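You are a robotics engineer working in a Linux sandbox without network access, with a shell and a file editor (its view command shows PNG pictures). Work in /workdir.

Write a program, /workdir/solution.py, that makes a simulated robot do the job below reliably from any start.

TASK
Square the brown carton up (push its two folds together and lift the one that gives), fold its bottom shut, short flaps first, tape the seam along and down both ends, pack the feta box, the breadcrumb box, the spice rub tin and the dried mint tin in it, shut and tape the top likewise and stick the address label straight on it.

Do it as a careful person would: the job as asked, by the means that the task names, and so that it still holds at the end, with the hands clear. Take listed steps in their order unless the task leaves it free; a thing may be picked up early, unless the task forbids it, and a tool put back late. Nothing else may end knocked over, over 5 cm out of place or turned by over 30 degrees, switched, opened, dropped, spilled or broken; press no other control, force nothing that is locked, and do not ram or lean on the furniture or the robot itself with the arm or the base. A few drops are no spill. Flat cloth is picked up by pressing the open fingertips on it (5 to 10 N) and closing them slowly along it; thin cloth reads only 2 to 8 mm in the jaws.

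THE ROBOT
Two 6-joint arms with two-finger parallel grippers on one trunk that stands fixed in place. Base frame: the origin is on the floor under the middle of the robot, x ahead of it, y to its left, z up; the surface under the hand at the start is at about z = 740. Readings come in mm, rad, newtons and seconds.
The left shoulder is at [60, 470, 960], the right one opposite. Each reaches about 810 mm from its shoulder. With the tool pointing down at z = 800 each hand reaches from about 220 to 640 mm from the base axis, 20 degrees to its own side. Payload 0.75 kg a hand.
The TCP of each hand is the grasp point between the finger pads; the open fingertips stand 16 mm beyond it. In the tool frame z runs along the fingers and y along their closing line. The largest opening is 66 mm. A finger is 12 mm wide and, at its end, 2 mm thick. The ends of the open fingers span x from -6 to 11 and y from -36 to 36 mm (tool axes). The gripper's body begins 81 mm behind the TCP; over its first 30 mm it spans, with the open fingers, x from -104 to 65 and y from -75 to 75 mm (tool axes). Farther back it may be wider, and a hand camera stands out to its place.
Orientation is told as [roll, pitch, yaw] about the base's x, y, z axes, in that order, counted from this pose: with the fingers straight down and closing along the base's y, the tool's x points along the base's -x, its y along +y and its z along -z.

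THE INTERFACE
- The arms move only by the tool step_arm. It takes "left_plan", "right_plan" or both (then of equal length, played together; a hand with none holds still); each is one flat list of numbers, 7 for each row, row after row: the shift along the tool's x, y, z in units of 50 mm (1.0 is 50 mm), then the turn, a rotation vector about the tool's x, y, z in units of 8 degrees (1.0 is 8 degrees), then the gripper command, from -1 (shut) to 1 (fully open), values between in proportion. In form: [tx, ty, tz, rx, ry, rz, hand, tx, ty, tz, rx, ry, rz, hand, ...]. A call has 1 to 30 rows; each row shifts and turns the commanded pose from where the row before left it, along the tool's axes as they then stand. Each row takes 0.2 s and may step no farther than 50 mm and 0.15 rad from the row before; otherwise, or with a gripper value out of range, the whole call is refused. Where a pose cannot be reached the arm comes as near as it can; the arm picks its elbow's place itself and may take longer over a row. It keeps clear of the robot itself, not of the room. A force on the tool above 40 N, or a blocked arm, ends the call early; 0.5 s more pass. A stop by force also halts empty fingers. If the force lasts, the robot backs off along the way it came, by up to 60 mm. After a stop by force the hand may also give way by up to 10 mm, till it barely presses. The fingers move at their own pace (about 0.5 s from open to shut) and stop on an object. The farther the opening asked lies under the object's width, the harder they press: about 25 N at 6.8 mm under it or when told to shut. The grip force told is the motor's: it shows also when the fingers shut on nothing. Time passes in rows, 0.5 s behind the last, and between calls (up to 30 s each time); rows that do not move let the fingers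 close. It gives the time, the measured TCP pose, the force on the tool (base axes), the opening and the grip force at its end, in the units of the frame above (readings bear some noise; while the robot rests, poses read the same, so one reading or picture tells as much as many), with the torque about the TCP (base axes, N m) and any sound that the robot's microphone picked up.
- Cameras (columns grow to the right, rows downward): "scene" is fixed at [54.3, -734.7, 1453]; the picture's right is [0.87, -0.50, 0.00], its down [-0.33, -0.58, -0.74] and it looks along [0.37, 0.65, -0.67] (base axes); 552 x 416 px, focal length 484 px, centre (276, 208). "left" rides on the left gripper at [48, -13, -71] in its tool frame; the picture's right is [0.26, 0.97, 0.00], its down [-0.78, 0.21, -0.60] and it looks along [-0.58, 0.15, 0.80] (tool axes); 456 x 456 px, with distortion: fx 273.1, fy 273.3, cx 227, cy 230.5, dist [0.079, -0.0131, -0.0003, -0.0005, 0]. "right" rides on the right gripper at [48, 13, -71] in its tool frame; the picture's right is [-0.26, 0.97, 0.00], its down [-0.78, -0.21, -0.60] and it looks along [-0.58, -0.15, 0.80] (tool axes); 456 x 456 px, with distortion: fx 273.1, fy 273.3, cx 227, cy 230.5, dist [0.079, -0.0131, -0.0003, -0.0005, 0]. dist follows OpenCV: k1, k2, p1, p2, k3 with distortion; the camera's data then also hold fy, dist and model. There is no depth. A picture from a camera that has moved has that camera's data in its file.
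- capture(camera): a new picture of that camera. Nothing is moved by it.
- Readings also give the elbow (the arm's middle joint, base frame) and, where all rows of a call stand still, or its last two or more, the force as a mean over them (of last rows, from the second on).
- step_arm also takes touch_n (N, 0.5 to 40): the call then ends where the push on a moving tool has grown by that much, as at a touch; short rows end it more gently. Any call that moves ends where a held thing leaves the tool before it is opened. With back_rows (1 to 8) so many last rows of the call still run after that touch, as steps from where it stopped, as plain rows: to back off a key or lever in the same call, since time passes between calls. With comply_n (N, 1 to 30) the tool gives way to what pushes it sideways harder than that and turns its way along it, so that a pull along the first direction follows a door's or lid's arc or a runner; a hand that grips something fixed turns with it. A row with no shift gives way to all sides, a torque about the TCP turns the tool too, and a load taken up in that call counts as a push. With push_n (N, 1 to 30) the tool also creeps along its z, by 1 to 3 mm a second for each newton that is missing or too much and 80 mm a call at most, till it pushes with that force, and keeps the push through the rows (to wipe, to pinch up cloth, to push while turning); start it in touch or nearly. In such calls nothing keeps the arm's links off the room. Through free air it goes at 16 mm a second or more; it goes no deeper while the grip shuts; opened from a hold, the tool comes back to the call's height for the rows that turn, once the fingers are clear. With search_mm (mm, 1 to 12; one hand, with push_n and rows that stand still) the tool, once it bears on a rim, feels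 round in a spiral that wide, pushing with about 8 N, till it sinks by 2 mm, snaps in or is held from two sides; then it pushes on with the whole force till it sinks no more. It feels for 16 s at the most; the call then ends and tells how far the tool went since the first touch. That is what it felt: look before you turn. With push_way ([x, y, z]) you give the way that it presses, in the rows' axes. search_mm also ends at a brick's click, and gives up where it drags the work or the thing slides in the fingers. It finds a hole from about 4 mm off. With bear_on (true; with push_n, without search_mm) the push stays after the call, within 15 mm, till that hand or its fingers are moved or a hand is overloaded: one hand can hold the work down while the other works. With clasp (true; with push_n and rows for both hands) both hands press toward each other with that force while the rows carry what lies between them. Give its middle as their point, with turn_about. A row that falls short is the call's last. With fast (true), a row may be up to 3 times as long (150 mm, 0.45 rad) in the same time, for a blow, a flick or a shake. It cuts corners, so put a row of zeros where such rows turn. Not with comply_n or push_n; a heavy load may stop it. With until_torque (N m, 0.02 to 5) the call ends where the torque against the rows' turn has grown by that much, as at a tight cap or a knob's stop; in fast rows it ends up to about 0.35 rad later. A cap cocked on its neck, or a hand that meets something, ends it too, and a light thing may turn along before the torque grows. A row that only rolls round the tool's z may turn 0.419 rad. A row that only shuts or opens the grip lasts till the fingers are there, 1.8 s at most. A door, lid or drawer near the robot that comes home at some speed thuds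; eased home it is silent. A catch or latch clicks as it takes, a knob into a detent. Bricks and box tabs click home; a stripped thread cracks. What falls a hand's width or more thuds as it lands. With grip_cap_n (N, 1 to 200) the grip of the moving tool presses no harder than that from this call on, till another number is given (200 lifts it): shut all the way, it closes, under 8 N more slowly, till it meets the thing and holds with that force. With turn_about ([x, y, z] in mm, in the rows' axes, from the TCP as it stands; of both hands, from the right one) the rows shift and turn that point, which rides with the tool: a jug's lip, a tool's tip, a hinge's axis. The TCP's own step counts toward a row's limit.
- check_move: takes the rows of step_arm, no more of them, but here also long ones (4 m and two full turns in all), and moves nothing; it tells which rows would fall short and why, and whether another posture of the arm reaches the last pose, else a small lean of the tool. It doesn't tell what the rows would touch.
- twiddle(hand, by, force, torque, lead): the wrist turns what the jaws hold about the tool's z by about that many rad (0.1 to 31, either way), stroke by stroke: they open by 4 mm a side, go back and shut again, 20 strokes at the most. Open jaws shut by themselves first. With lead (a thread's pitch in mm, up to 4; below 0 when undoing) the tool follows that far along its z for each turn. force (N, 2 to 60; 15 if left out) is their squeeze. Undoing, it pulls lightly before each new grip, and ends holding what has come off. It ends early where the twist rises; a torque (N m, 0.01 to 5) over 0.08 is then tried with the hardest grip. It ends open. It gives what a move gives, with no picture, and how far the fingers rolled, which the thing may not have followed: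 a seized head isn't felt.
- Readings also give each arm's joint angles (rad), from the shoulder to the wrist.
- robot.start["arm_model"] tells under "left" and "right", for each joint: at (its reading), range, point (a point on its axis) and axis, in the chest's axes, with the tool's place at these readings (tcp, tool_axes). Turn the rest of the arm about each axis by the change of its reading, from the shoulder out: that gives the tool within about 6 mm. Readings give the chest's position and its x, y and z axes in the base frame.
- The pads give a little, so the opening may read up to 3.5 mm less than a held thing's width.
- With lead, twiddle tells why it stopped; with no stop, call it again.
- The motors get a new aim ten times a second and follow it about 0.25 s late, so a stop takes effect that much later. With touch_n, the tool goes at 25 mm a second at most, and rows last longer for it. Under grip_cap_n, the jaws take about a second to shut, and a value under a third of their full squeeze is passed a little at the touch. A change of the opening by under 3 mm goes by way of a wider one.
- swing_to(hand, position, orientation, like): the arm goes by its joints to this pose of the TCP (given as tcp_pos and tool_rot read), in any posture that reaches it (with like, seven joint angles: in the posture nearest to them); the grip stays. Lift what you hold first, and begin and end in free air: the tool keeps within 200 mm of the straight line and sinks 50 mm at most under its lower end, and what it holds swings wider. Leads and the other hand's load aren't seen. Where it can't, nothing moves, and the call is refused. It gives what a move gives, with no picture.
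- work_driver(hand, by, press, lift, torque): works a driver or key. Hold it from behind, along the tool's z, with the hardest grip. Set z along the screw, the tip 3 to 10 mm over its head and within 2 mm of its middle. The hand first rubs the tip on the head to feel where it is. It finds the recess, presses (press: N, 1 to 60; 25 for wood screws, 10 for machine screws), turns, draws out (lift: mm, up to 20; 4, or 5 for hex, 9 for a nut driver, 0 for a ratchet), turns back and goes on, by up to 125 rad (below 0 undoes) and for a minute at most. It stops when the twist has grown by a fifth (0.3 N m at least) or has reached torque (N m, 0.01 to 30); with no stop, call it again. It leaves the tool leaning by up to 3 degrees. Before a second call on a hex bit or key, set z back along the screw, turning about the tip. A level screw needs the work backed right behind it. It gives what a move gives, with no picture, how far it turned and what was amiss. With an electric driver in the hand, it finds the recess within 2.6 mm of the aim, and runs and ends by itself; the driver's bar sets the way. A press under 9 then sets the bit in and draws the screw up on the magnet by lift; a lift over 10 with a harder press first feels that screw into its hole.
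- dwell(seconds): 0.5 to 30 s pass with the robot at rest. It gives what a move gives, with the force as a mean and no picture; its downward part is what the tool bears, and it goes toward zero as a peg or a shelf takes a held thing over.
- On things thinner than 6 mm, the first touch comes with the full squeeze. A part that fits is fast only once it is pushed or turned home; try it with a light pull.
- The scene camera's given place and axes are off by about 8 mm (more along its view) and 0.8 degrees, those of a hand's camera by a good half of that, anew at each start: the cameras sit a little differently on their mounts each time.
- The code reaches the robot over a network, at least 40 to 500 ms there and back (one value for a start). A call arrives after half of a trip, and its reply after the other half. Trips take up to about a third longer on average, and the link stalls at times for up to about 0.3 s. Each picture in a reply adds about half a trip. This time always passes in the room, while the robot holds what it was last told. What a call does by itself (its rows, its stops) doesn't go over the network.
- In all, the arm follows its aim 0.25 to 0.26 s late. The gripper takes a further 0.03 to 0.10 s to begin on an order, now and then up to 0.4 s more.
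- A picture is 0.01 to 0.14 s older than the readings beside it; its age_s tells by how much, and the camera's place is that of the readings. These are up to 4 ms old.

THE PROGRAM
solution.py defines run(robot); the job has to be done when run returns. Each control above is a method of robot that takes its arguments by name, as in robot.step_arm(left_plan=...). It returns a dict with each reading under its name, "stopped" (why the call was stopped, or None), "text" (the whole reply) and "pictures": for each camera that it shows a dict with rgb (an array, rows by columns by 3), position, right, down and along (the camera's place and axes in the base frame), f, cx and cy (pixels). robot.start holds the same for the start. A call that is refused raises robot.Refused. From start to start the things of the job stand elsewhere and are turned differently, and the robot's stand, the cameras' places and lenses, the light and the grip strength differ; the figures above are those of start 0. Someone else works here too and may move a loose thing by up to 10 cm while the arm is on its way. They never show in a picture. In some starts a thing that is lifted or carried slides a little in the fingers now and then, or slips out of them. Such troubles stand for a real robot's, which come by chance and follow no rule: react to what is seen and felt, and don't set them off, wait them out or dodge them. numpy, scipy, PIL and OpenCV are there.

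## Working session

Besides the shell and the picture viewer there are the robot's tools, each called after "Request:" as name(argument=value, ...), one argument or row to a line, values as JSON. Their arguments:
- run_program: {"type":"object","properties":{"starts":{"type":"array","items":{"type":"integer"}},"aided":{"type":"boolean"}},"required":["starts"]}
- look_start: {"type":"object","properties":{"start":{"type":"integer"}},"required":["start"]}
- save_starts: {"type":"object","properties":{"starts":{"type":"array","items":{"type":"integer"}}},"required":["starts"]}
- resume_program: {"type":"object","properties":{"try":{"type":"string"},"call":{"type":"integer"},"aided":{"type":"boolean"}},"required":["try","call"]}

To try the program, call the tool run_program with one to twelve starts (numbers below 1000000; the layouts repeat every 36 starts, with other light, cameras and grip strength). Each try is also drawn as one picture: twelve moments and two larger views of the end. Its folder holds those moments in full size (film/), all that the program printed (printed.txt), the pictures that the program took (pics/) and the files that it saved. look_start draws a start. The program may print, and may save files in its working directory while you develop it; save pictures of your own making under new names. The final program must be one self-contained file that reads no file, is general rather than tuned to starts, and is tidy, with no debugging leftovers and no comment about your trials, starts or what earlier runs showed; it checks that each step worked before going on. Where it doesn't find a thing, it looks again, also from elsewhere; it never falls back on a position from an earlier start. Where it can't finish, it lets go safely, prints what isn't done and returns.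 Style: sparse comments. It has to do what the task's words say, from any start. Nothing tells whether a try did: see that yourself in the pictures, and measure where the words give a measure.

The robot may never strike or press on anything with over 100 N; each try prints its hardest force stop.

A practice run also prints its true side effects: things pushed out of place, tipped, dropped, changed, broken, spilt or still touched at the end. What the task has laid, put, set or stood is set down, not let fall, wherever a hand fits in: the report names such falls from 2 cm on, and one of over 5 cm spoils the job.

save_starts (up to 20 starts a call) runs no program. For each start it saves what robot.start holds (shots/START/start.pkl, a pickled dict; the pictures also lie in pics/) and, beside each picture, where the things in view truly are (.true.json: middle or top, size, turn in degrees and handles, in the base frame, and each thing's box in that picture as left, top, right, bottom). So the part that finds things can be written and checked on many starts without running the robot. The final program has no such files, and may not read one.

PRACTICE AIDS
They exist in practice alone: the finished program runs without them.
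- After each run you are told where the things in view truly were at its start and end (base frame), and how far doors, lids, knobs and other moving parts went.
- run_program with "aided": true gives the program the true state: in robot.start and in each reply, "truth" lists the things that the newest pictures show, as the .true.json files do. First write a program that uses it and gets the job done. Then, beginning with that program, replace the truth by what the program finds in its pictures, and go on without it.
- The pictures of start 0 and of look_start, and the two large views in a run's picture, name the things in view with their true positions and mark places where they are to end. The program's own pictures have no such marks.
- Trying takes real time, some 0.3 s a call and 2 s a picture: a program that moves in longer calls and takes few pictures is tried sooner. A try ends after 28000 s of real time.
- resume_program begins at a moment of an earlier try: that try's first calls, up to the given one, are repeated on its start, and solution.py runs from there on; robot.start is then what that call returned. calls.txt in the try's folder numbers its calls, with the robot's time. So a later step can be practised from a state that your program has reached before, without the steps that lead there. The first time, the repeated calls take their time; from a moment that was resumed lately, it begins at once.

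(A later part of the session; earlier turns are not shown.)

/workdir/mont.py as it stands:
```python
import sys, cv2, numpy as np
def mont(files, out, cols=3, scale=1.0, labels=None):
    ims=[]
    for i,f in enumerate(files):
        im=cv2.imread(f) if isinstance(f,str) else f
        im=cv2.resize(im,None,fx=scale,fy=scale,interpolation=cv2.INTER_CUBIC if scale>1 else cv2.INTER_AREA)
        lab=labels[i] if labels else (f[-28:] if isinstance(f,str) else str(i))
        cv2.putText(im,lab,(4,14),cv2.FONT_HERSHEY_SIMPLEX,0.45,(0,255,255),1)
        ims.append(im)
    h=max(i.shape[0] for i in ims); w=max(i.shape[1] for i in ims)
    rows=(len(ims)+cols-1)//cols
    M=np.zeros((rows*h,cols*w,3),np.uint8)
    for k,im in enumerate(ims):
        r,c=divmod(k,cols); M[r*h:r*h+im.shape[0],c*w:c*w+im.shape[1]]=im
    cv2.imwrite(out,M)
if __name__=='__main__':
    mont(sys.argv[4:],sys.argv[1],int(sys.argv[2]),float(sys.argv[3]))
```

View /workdir/v/a.png

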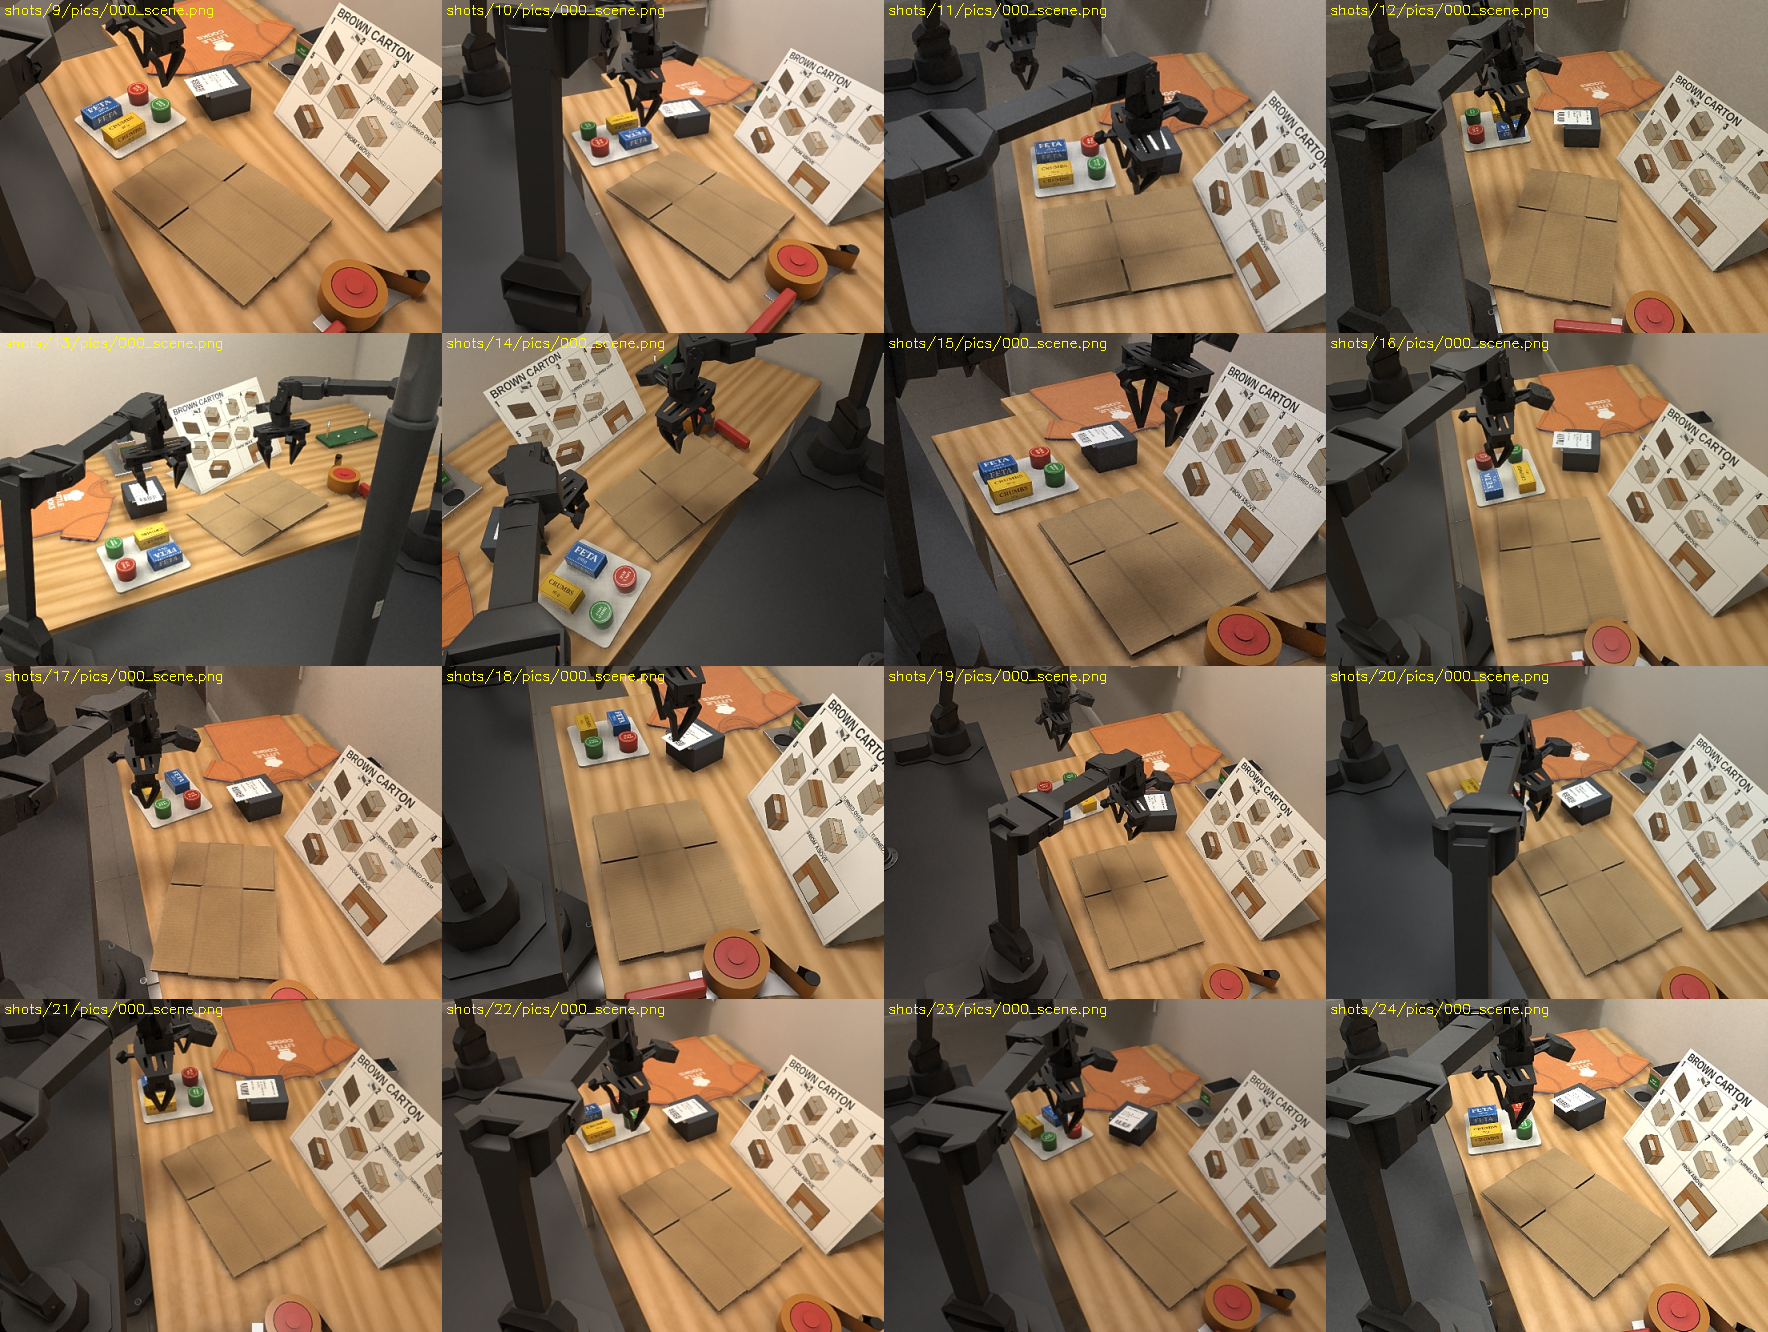

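```bash
cd /workdir; mkdir -p src; cat > src/base.py <<'E'
import math
import numpy as np
import cv2
from scipy.spatial.transform import Rotation as Rot
from scipy.optimize import least_squares

A = np.array
TABLE = 740.0
DOWN = np.diag([-1.0, 1.0, -1.0])
EX, EY, EZ = np.eye(3)
SIDE = {'left': -1.0, 'right': 1.0}
Q_LO = A([-3.054, -1.815, 0.2, -3.054, -1.832, -3.054])
Q_HI = A([3.054, 1.221, 3.106, 3.054, 2.199, 3.054])
UPPER, BEND, FORE, HAND = math.hypot(300, 60), math.atan2(60, 300), 300.0, 199.8


def unit(v):
    v = np.asarray(v, float)
    return v / (np.linalg.norm(v) + 1e-12)


def rot(axis, deg):
    return cv2.Rodrigues(unit(axis) * math.radians(deg))[0]


def rotvec(R):
    return Rot.from_matrix(R).as_rotvec()


def from_rotvec(v):
    return cv2.Rodrigues(np.asarray(v, float))[0]


def tool_axes(z, y=None, x=None):
    z = unit(z)
    if y is None:
        y = np.cross(z, x)
    y = unit(np.asarray(y, float) - z * np.dot(y, z))
    return np.column_stack([np.cross(y, z), y, z])


def _ry(a):
    c, s = math.cos(a), math.sin(a)
    return A([[c, 0, s], [0, 1, 0], [-s, 0, c]])


def _rz(a):
    c, s = math.cos(a), math.sin(a)
    return A([[c, -s, 0], [s, c, 0], [0, 0, 1]])


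def shoulder(hand):
    return A([60.0, -470.0 * SIDE[hand], 960.0])


def chain(hand, q):
    """TCP, tool axes, joint points and joint axes."""
    s, S = SIDE[hand], shoulder(hand)
    R1 = _rz(s * q[0])
    E = S + R1 @ _ry(q[1] + BEND) @ EZ * UPPER
    R3 = R1 @ _ry(q[1] + q[2])
    W = E + R3[:, 2] * FORE
    R4 = R3 @ _rz(s * q[3])
    R5 = R4 @ _ry(q[4])
    R = R5 @ _rz(s * q[5])
    axes = A([s * EZ, R1[:, 1], R1[:, 1], s * R3[:, 2], R4[:, 1], s * R5[:, 2]])
    return W + R[:, 2] * HAND, R, A([S, S, E, W, W, W]), axes


def postures(hand, p, R):
    """All joint sets for a pose, whatever the limits."""
    s = SIDE[hand]
    w = p - R[:, 2] * HAND - shoulder(hand)
    d = np.linalg.norm(w)
    c = (d * d - UPPER ** 2 - FORE ** 2) / (2 * UPPER * FORE)
    if abs(c) > 1:
        return []
    e = math.acos(c)
    head = math.atan2(w[1], w[0])
    q1 = math.atan2(math.hypot(w[0], w[1]), w[2]) - math.atan2(FORE * math.sin(e), UPPER + FORE * c) - BEND
    M = (_rz(head) @ _ry(q1 + e + BEND)).T @ R
    b = math.acos(max(-1.0, min(1.0, M[2, 2])))
    return [A([s * head, q1, e + BEND, s * math.atan2(k * M[1, 2], k * M[0, 2]), k * b,
               s * math.atan2(k * M[2, 1], -k * M[2, 0])]) for k in (1, -1)]


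def slack(q):
    return float(min((q - Q_LO).min(), (Q_HI - q).min()))


def ik(hand, p, R, near=None):
    qs = [q for q in postures(hand, p, R) if slack(q) > 0]
    if not qs:
        return None
    return qs[0] if near is None else min(qs, key=lambda q: np.abs(q - near).sum())
E
cat > src/dev.py <<'E'
import pickle, time
class Dev:
    def __init__(s, robot):
        s.r = robot; s.log = []; s.cmd = {}; s.grip = {}; s.n = 0
        s.take('start', {}, robot.start)
        for h in SIDE:
            s.cmd[h] = s.pose(h); s.grip[h] = 1.0 if s.last[h+'_opening'] > 60 else -1.0
    def take(s, name, kw, o):
        s.out = o
        if 'left_tcp_pos' in o or 'right_tcp_pos' in o:
            s.last = dict(getattr(s, 'last', {}), **o)
        s.log.append((name, kw, o)); return o
    def call(s, name, **kw):
        s.n += 1
        return s.take(name, kw, getattr(s.r, name)(**kw))
    def pose(s, h):
        return A(s.last[h+'_tcp_pos'], float), Rot.from_euler('xyz', s.last[h+'_tool_rot']).as_matrix() @ DOWN
    def q(s, h):
        return np.delete(A(s.last[h+'_joint angles']), 2)
    def rows(s, h, way, speed, turn):
        p, R = s.cmd[h]; out = []
        for w in way:
            p1, R1 = A(w[0], float), w[1]
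            if len(w) > 2: s.grip[h] = w[2]
            v = rotvec(R.T @ R1)
            n = max(1, math.ceil(np.linalg.norm(p1-p)/speed-1e-6), math.ceil(np.linalg.norm(v)/turn-1e-6))
            d = (p1-p)/n
            for i in range(n):
                out.append([*(R.T @ d/50), *(v/n/math.radians(8)), s.grip[h]])
                R = R @ from_rotvec(v/n)
            p = p1
        s.cmd[h] = (p, R)
        return out
    def move(s, left=None, right=None, speed=30, turn=0.12, hold=0, **kw):
        plans = {h: s.rows(h, w, speed, turn) for h, w in (('left', left), ('right', right)) if w}
        n = max(len(p) for p in plans.values()) + hold
        for h in plans:
            plans[h] += [[0]*6+[s.grip[h]]]*(n-len(plans[h]))
        for i in range(0, n, 30):
            o = s.call('step_arm', **{h+'_plan': [float(x) for r in p[i:i+30] for x in r] for h, p in plans.items()}, **kw)
            if o['stopped']:
                print('STOP', s.n, o['stopped'])
                for h in plans: s.cmd[h] = s.pose(h)
                break
        return o
    def show(s, tag=''):
        for h in SIDE:
            p, R = s.pose(h)
            print(s.n, tag, h[0], 'p', p.round(1), 'err', (p-s.cmd[h][0]).round(1), np.degrees(rotvec(R @ s.cmd[h][1].T)).round(1), 'F', s.last[h+'_contact_force'], 'op', s.last[h+'_opening'])
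    def snap(s, cam):
        return s.call('capture', camera=cam)
    def save(s):
        pickle.dump(s.log, open('log.pkl', 'wb'))
def look_pose(h, eye, target, up):
    """tool pose that puts the camera at eye, looking at target; up: where the picture's top points"""
    s = SIDE[h]
    right = unit([-0.26*s, 0.97, 0]); along = unit([-0.58, -0.15*s, 0.80]); along = unit(along-right*(along@right)); down = np.cross(along, right)
    C = np.column_stack([right, down, along])
    a = unit(A(target, float)-A(eye, float)); r = unit(np.cross(-A(up, float), a)); d = np.cross(a, r)
    R = np.column_stack([r, d, a]) @ C.T
    return A(eye, float)-R @ A([48, 13*s, -71.]), R
E
cat > exp1.py <<'E'
import os
def run(robot):
    print(os.getcwd(), os.listdir('.'), os.path.exists('/workdir/src'))
    d = Dev(robot)
    try:
        d.show()
        t=time.time()
        o = d.move(right=[([400,-300,1000], DOWN)]); print(o['text']); print({k:(v if k!='pictures' else list(v)) for k,v in o.items() if k not in ('text','truth')}); d.show(); print(time.time()-t)
        for i in range(3):
            d.move(right=[([400,-300,1000], DOWN)]); d.show()
        t=time.time()
        o = d.snap('right'); print(o['text'], o.keys(), time.time()-t)
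        R = rot(EY,-25) @ DOWN
        for p in ([540,-330,1000],[610,-240,1010],[610,-400,1010],[580,-240,900],[580,-400,900]):
            d.move(right=[(p,R)], hold=1); d.show(); d.snap('right')
        d.move(right=[([400,-400,1000], DOWN)])
        for p,R in (([400,-590,900],rot(EY,25)@DOWN),([340,-600,880],DOWN),([450,-580,870],DOWN),([530,-570,850],rot(EY,20)@DOWN),
                    ([520,-480,860],rot(EZ,-80)@DOWN),([420,-500,860],rot(EZ,-80)@DOWN),([520,-680,860],rot(EZ,80)@DOWN),([400,-690,860],rot(EZ,80)@DOWN)):
            d.move(right=[(p,R)], hold=1); d.show(); d.snap('right')
        d.move(left=[([500,70,900], DOWN)], hold=1); d.show(); d.snap('left'); d.snap('scene')
        d.move(left=[([450,70,850], rot(EY,-35)@DOWN)], hold=1); d.show(); d.snap('left')
    finally:
        d.save()
E
cat src/base.py src/dev.py exp1.py > solution.py
python3 - <<'E'
exec(open('src/base.py').read())
import pickle
s=pickle.load(open('shots/0/start.pkl','rb'))
for h in SIDE:
    q=np.delete(A(s['arm_model'][h]['at']),2); p,R,_,_=chain(h,q); print(p,s['arm_model'][h]['tcp'],R.T.round(4)); print(ik(h,p,R),q)
E
```

```text
[342.73051906  87.81336963 995.94604571] [342.6, 88.1, 36.2] [[-0.9999  0.0017  0.01  ]
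 [ 0.0018  0.9999  0.0123]
 [-0.01    0.0124 -0.9999]]
[9.33580e-01 4.26910e-01 1.18560e+00 7.00000e-04 1.54497e+00 9.31830e-01] [9.33580e-01 4.26910e-01 1.18560e+00 7.00000e-04 1.54497e+00 9.31830e-01]
[ 360.23259168 -213.16948115 1050.34169734] [359.9, -213.4, 90.5] [[-0.9999 -0.0017  0.011 ]
 [-0.0018  1.     -0.0087]
 [-0.0109 -0.0087 -0.9999]]
[7.07380e-01 1.28280e-01 1.44164e+00 5.20000e-04 1.58563e+00 7.05640e-01] [7.07380e-01 1.28280e-01 1.44164e+00 5.20000e-04 1.58563e+00 7.05640e-01]
```

Request:
run_program(
  starts=[15],
  aided=true,
)

```text
start 15: the program ran to its end; ended at 47 s after 37 calls; force stops 0; side effects: none; picture: runs/003_start15/film.png
truly, at the start (base frame, mm): feta box middle [327.0, 109.0, 766.0], turned -3.0 degrees; brown carton inside top [418.0, -225.0, 823.0], turned -91.0 degrees; breadcrumb box middle [323.0, 13.0, 768.0], turned -3.0 degrees; spice rub tin middle [437.0, 104.0, 767.0], turned -93.0 degrees; dried mint tin middle [433.0, 8.0, 769.0], turned -93.0 degrees; address label middle [577.0, 53.0, 815.0], turned -96.0 degrees; brown carton back wall middle [459.0, -386.0, 751.0], turned to 178.0 degrees (shut 90.0, open 0.0); brown carton back bottom flap middle [368.0, -384.0, 751.0], turned to 0.0 degrees (shut 90.0, open 0.0); brown carton right wall middle [459.0, -421.0, 745.0], turned to 2.0 degrees (shut 90.0, open 0.0); goods board middle [373.0, 59.0, 744.0], turned -93.0 degrees; brown carton right bottom flap middle [371.0, -419.0, 745.0], turned to -0.0 degrees (shut 90.0, open 0.0); brown carton back top flap middle [551.0, -388.0, 751.0], turned to 0.0 degrees (shut 90.0, open 0.0); brown carton right top flap middle [546.0, -423.0, 745.0], turned to -0.0 degrees (shut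 90.0, open 0.0); red tape gun middle [437.0, -586.0, 769.0], turned 2.0 degrees; brown carton front bottom flap middle [371.0, -224.0, 742.0], turned to 0.0 degrees (shut 90.0, open 0.0); brown carton left wall middle [463.0, -191.0, 748.0], turned to 2.0 degrees (shut 90.0, open 0.0)
truly, at the end (base frame, mm): feta box middle [327.0, 109.0, 766.0], turned -3.0 degrees; brown carton inside top [418.0, -225.0, 823.0], turned -91.0 degrees; breadcrumb box middle [323.0, 13.0, 768.0], turned -3.0 degrees; spice rub tin middle [437.0, 104.0, 767.0], turned -93.0 degrees; dried mint tin middle [433.0, 8.0, 769.0], turned -93.0 degrees; address label middle [577.0, 53.0, 815.0], turned -96.0 degrees; goods board middle [373.0, 59.0, 744.0], turned -93.0 degrees; red tape gun middle [437.0, -586.0, 769.0], turned 2.0 degrees; label feeder middle [602.0, 51.0, 777.0], turned -96.0 degrees; brown carton right bottom flap middle [371.0, -419.0, 745.0], turned to -0.0 degrees (shut 90.0, open 0.0); brown carton right wall middle [459.0, -421.0, 745.0], turned to 2.0 degrees (shut 90.0, open 0.0); brown carton left wall middle [463.0, -191.0, 748.0], turned to 2.0 degrees (shut 90.0, open 0.0); brown carton left bottom flap middle [376.0, -189.0, 748.0], turned to 0.0 degrees (shut 90.0, open 0.0); brown carton left top flap middle [551.0, -193.0, 748.0], turned to 0.0 degrees (shut 90.0, open 0.0); brown carton right top flap middle [546.0, -423.0, 745.0], turned to -0.0 degrees (shut 90.0, open 0.0); brown carton back bottom flap middle [368.0, -384.0, 751.0], turned to 0.0 degrees (shut 90.0, open 0.0)
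truly, parts that move: brown carton back wall turns from 90 (shut) to 0 (open) degrees: 178 at the start, 178 to 178 on the way, 178 at the end; brown carton back bottom flap turns from 90 (shut) to 0 (open) degrees: 0 at the start, 0 to 0 on the way, 0 at the end; brown carton right wall turns from 90 (shut) to 0 (open) degrees: 2 at the start, 2 to 2 on the way, 2 at the end; brown carton right bottom flap turns from 90 (shut) to 0 (open) degrees: -0 at the start, -0 to -0 on the way, -0 at the end; brown carton back top flap turns from 90 (shut) to 0 (open) degrees: 0 at the start, 0 to 0 on the way, 0 at the end; brown carton right top flap turns from 90 (shut) to 0 (open) degrees: -0 at the start, -0 to -0 on the way, -0 at the end; brown carton front bottom flap turns from 90 (shut) to 0 (open) degrees: 0 at the start, 0 to 0 on the way, 0 at the end; brown carton left wall turns from 90 (shut) to 0 (open) degrees: 2 at the start, 2 to 2 on the way, 2 at the end
55.5 1053.8] err [-0.2 -0.2  0.5] [ 0.1 -0.  -0.1] F [-0.4, 1.0, -1.6] op 66.0
10  r p [ 612.2 -398.5  995.4] err [  2.2   1.5 -14.6] [-0.4  1.9  0.1] F [12.1, 2.7, 1.3] op 66.0
12  l p [ 284.1   55.6 1053.8] err [-0.3 -0.1  0.5] [ 0.1 -0.  -0.1] F [-1.1, 1.0, -0.9] op 66.0
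12  r p [ 578.2 -242.4  903.1] err [-1.8 -2.4  3.1] [-0.5  0.4 -0.1] F [-10.1, -5.3, 0.3] op 66.0
14  l p [ 284.    55.3 1054.1] err [-0.4 -0.4  0.8] [ 0.1 -0.  -0.1] F [-1.4, 1.7, -1.1] op 66.0
14  r p [ 578.7 -398.1  887. ] err [ -1.3   1.9 -13. ] [-0.4  1.9  0.1] F [9.7, 1.8, -1.7] op 66.0
17  l p [ 283.9   55.4 1054.1] err [-0.5 -0.3  0.8] [ 0.1 -0.  -0.1] F [0.0, 1.0, -1.0] op 66.0
17  r p [ 400.1 -586.2  901.3] err [0.1 3.8 1.3] [ 0.5 -0.6 -0. ] F [-8.9, 3.8, -0.8] op 66.0
19  l p [ 283.9   55.4 1054. ] err [-0.5 -0.3  0.7] [ 0.1 -0.  -0.1] F [-0.4, 0.6, -0.3] op 66.0
19  r p [ 341.9 -597.   875. ] err [ 1.9  3.  -5. ] [ 0.9  0.8 -0. ] F [7.6, -2.0, -2.7] op 66.0
21  l p [ 283.9   55.4 1054. ] err [-0.5 -0.3  0.7] [ 0.2 -0.  -0.1] F [-1.1, 0.8, -0.1] op 66.0
21  r p [ 448.7 -576.5  873.1] err [-1.3  3.5  3.1] [ 0.4 -0.4 -0.2] F [-7.9, 2.1, -0.5] op 66.0
23  l p [ 283.9   55.4 1054. ] err [-0.5 -0.3  0.7] [ 0.2 -0.  -0.1] F [-0.6, 1.3, -0.5] op 66.0
23  r p [ 530.6 -568.8  854.1] err [0.6 1.2 4.1] [ 0.6 -0.4 -0.1] F [-14.0, 2.3, -0.6] op 66.0
25  l p [ 283.9   55.4 1054. ] err [-0.5 -0.3  0.7] [ 0.2 -0.  -0.1] F [-0.7, 1.4, 0.4] op 66.0
25  r p [ 518.4 -480.4  847.8] err [ -1.6  -0.4 -12.2] [ 0.7  1.6 -0.1] F [11.0, -0.1, -2.3] op 66.0
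27  l p [ 283.9   55.4 1054. ] err [-0.5 -0.3  0.7] [ 0.2 -0.  -0.1] F [-0.5, 0.2, -0.4] op 66.0
27  r p [ 420.8 -496.9  853.4] err [ 0.8  3.1 -6.6] [ 0.5  1.1 -0.1] F [9.2, 0.8, -2.7] op 66.0
29  l p [ 283.9   55.4 1053.9] err [-0.5 -0.3  0.6] [ 0.2 -0.  -0.1] F [-0.3, 0.6, -1.1] op 66.0
29  r p [ 520.7 -675.9  862.2] err [0.7 4.1 2.2] [ 0.3 -0.6  0.3] F [-10.8, 5.5, -0.8] op 66.0
31  l p [ 283.9   55.4 1053.9] err [-0.5 -0.3  0.6] [ 0.2 -0.  -0.1] F [-1.2, 1.6, -0.8] op 66.0
31  r p [ 402.1 -687.1  849.6] err [  2.1   2.9 -10.4] [1.5 0.8 0.1] F [9.1, -4.3, -2.7] op 66.0
33  l p [488.2  69.  909. ] err [-11.8  -1.    9. ] [-0.3  0.1  0.2] F [-6.9, 6.2, -1.0] op 66.0
33  r p [ 401.6 -687.   849.8] err [  1.6   3.  -10.2] [1.5 0.8 0.1] F [6.9, -5.3, -3.0] op 66.0
36  l p [437.6  71.9 841.9] err [-12.4   1.9  -8.1] [1.1 1.3 0.3] F [5.3, -9.2, -4.3] op 66.0
36  r p [ 401.3 -686.7  849.8] err [  1.3   3.3 -10.2] [1.5 0.8 0.1] F [6.2, -4.3, -2.7] op 66.0
```

```bash
cd /workdir; ls runs runs/003_start15 runs/003_start15/pics | head -70 | tr '\n' ' '; head -c 5500 runs/003_start15/printed.txt; head -5 runs/003_start15/calls.txt | cut -c1-300
```

```text
runs: 003_start15  runs/003_start15: calls.txt film film.png log.pkl pics printed.txt solution.py  runs/003_start15/pics: 000_left.json 000_left.png 000_right.json 000_right.png 000_scene.json 000_scene.png 005_right.json 005_right.png 008_right.json 008_right.png 010_right.json 010_right.png 012_right.json 012_right.png 015_right.json 015_right.png 017_right.json 017_right.png 021_right.json 021_right.png 023_right.json 023_right.png 025_right.json 025_right.png 028_right.json 028_right.png 030_right.json 030_right.png 033_right.json 033_right.png 036_right.json 036_right.png 038_right.json 038_right.png 041_left.json 041_left.png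 042_scene.json 042_scene.png 044_left.json 044_left.png /workdir/runs/003_start15 ['.link', 'solution.py', 'printed.txt', 'pics'] True
0  l p [ 284.4   55.7 1053.3] err [0. 0. 0.] [0. 0. 0.] F [-0.2, -0.5, 1.0] op 66.0
0  r p [ 440.  -373.7 1058.5] err [0. 0. 0.] [0. 0. 0.] F [-0.4, 1.0, -0.7] op 66.0
time_s: 1.4
left_tcp_pos: [284.4, 55.7, 1053.4]
left_tool_rot: [0.01, 0.007, -0.002]
left_contact_force: [-1.4, 4.1, -2.7]
left_torque: [-0.21, -0.05, -0.03]
left_opening: 66.0
left_gripper_force: 0.0
left_joint angles: [1.073, 0.421, 0.0, 1.004, 0.003, 1.73, 1.073]
left_elbow: [143.9, 314.0, 1208.8]
right_tcp_pos: [402.7, -299.9, 994.1]
right_tool_rot: [-0.012, 0.021, 0.002]
right_contact_force: [8.9, 4.5, 0.8]
right_torque: [-0.07, 0.19, 0.01]
right_opening: 66.0
right_gripper_force: 0.1
right_joint angles: [0.463, 0.113, 0.0, 1.651, -0.002, 1.401, 0.459]
right_elbow: [142.9, -429.1, 1250.8]
right joints allow a turn about the tool's z of: [2.443, -3.491]
chest position: [-0.1, -0.1, 960.0]
chest axes: [[1.0, 0.0, 0.0], [0.0, 1.0, 0.0], [0.0, 0.0, 1.0]]
{'stopped': None, 'time_s': 1.4, 'left_tcp_pos': [284.4, 55.7, 1053.4], 'left_tool_rot': [0.01, 0.007, -0.002], 'left_contact_force': [-1.4, 4.1, -2.7], 'left_torque': [-0.21, -0.05, -0.03], 'left_opening': 66.0, 'left_gripper_force': 0.0, 'left_joint angles': [1.073, 0.421, 0.0, 1.004, 0.003, 1.73, 1.073], 'left_elbow': [143.9, 314.0, 1208.8], 'right_tcp_pos': [402.7, -299.9, 994.1], 'right_tool_rot': [-0.012, 0.021, 0.002], 'right_contact_force': [8.9, 4.5, 0.8], 'right_torque': [-0.07, 0.19, 0.01], 'right_opening': 66.0, 'right_gripper_force': 0.1, 'right_joint angles': [0.463, 0.113, 0.0, 1.651, -0.002, 1.401, 0.459], 'right_elbow': [142.9, -429.1, 1250.8], "right joints allow a turn about the tool's z of": [2.443, -3.491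], 'chest position': [-0.1, -0.1, 960.0], 'chest axes': [[1.0, 0.0, 0.0], [0.0, 1.0, 0.0], [0.0, 0.0, 1.0]], 'pictures': []}
1  l p [ 284.4   55.7 1053.4] err [0.  0.  0.1] [ 0.1 -0.  -0.1] F [-1.4, 4.1, -2.7] op 66.0
1  r p [ 402.7 -299.9  994.1] err [ 2.7  0.1 -5.9] [-0.7  1.2  0.1] F [8.9, 4.5, 0.8] op 66.0
1.7205767631530762
2  l p [ 284.4   55.6 1053.5] err [ 0.  -0.1  0.2] [ 0.1 -0.  -0.1] F [-1.7, 3.6, -2.7] op 66.0
2  r p [ 402.2 -299.6  993.9] err [ 2.2  0.4 -6.1] [-0.7  1.1  0.1] F [9.1, 3.5, 1.6] op 66.0
3  l p [ 284.3   55.6 1053.5] err [-0.1 -0.1  0.2] [ 0.1 -0.  -0.1] F [-1.5, 3.0, -1.6] op 66.0
3  r p [ 402.1 -299.6  993.9] err [ 2.1  0.4 -6.1] [-0.7  1.1  0.1] F [9.2, 4.2, 1.7] op 66.0
4  l p [ 284.3   55.6 1053.6] err [-0.1 -0.1  0.3] [ 0.1 -0.  -0.1] F [-0.2, 2.2, -2.6] op 66.0
4  r p [ 401.9 -299.7  993.9] err [ 1.9  0.3 -6.1] [-0.7  1.1  0.1] F [8.6, 3.2, 1.2] op 66.0
taken dict_keys(['stopped', 'text', 'taken', 'truth', 'pictures']) 0.9041645526885986
6  l p [ 284.3   55.6 1053.7] err [-0.1 -0.1  0.4] [ 0.1 -0.  -0.1] F [-0.6, 2.5, -2.2] op 66.0
6  r p [ 536.7 -329.8 1003.4] err [-3.3  0.2  3.4] [-0.1  0.4 -0. ] F [-8.2, -2.7, -1.6] op 66.0
8  l p [ 284.2   55.6 1053.8] err [-0.2 -0.1  0.5] [ 0.1 -0.  -0.1] F [-0.2, 1.7, -1.3] op 66.0
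8  r p [ 607.9 -241.  1012.7] err [-2.1 -1.   2.7] [-0.2 -0.   0.2] F [-12.9, -7.0, -5.0] op 66.0
10  l p [ 284.2   55.5 1053.8] err [-0.2 -0.2  0.5] [ 0.1 -0.  -0.1] F [-0.4, 1.0, -1.6] op 66.0
10  r p [ 612.2 -398.5  995.4] err [  2.2   1.5 -14.6] [-0.4  1.9  0.1] F [12.1, 2.7, 1.3] op 66.0
12  l p [ 284.1   55.6 1053.8] err [-0.3 -0.1  0.5] [ 0.1 -0.  -0.1] F [-1.1, 1.0, -0.9] op 66.0
12  r p [ 578.2 -242.4  903.1] err [-1.8 -2.4  3.1] [-0.5  0.4 -0.1] F [-10.1, -5.3, 0.3] op 66.0
14  l p [ 284.    55.3 1054.1] err [-0.4 -0.4  0.8] [ 0.1 -0.  -0.1] F [-1.4, 1.7, -1.1] op 66.0
14  r p [ 578.7 -398.1  887. ] err [ -1.3   1.9 -13. ] [-0.4  1.9  0.1] F [9.7, 1.8, -1.7] op 66.0
17  l p [ 283.9   55.4 1054.1] err [-0.5 -0.3  0.8] [ 0.1 -0.  -0.1] F [0.0, 1.0, -1.0] op 66.0
17  r p [ 400.1 -586.2  901.3] err [0.1 3.8 1.3] [ 0.5 -0.6 -0. ] F [-8.9, 3.8, -0.8] op 66.0
19  l p [ 283.9   55.4 1054. ] err [-0.5 -0.3  0.7] [ 0.1 -0.  -0.1] F [-0.4, 0.6, -0.3] op 66.0
19  r p [ 341.9 -597.   875. ] err [ 1.9  3.  -5. ] [ 0.9  0.8 -0. ] F [7.6, -2.0, -2.7] op 66.0
21  l p [ 283.9   55.4 1054. ] err [-0.5 -0.3  0.7] [ 0.2 -0.  -0.1] F [-1.1, 0.8, -0.1] op 66.0
21  r p [ 448.7 -576.5  873.1] err [-1.3  3.5  3.1] [ 0.4 -0.4 -0.2] F [-7.9, 2.1, -0.5] op 66.0
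23  l p [ 283.9   55.4 1054. ] err [-0.5 -0.3  0.7] [ 0.2 -0.  -0.1] F [-0.6, 1.3, -0.5] op 66.0
23  r p [ 530.6 -568.8  854.1] err [0.6 1.2 4.1] [ 0.6 -0.4 -0.1] F [-14.0, 2.3, -0.6] op 66.0
25  l p [ 283.9   55.4 1054. ] err [-0.5 -0.3  0.7] [ 0.2 -0.  -0.1] F [-0.7, 1.4, 0.4] op 66.0
25  r p [ 518.4 -480.4  847.8] err [ -1.6  -0.4 -12.2] [ 0.7  1.6 -0.1] F [11.0, -0.1, -2.3] op 66.0
27  l p [ 283.9   55.4 1054. ] err [-0.5 -0.3  0.7] [ 0.2 -0.  -0.1] F [-0.5, 0.2, -0.4] op 66.0
27  r p [ 420.8 -496.9  853.4] err [ 0.8  3.1 -6.6] [ 0.5  1.1 -0.1] F [9.2, 0.8, -2.7] op 66.0
29  l p [ 283.9   55.4 1053.9] err [-0.5 -0.3  0.6] [ 0.2 -0.  -0.1] F [-0.3, 0.6, -1.1] op 66.0
29  r p [ 520.7 -675.9  862.2] err [0.7 4.1 2.2] [ 0.3 -0.6  0.3] F [-10.8, 5.5, -0.8] op 66.0
31  l p [ 283.9   55.4 1053.9] err [-0.5 -0.3  0.6] [ 0.2 -0.  -0.1] F [-1.2, 1.6, -0.8] op 66.0
31  r p [ 402.1 -687.1  849.6] err [  2.1   2.9 -10.4] [1.5 0.8 0.1] F [9.1, -4.3, -2.7] op 66.0
33  l p [488.2  69.  909. ] err [-11.8  -1.    9. ] [-0.3  0.1  0.2] F [-6.9, 6.2, -1.0] op 66.0
33  r p [ 401.6 -687.   849.8] err [  1.6   3.  -10.2] [1.5 0.8 0.1] F [6.9, -5.3, -3.0] op 66.0
36  l p [437.6  71.9 841.9] err [-12.4   1.9  -8.1]1 1.4 s step_arm
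2 2.3 s step_arm
3 3.2 s step_arm
4 4.3 s step_arm
5 4.5 s capture
```

```bash
cd /workdir; P=runs/003_start15/pics; python3 - <<'E'
import cv2,sys
sys.path.insert(0,'.')
from mont import mont
P='runs/003_start15/pics/'
mont([cv2.rotate(cv2.imread(P+f'{n:03d}_right.png'),cv2.ROTATE_180) for n in (8,10,12,15)],'v/a.png',2,1.7)
ns=(21,23,25,28,30,33,36,38)
mont([cv2.rotate(cv2.imread(P+f'{n:03d}_right.png'),cv2.ROTATE_180) for n in ns]+[cv2.rotate(cv2.imread(P+f'{n:03d}_left.png'),cv2.ROTATE_180) for n in (41,44)]+[P+'042_scene.png'],'v/b.png',4,1)
E
```

```text
(no output)
```

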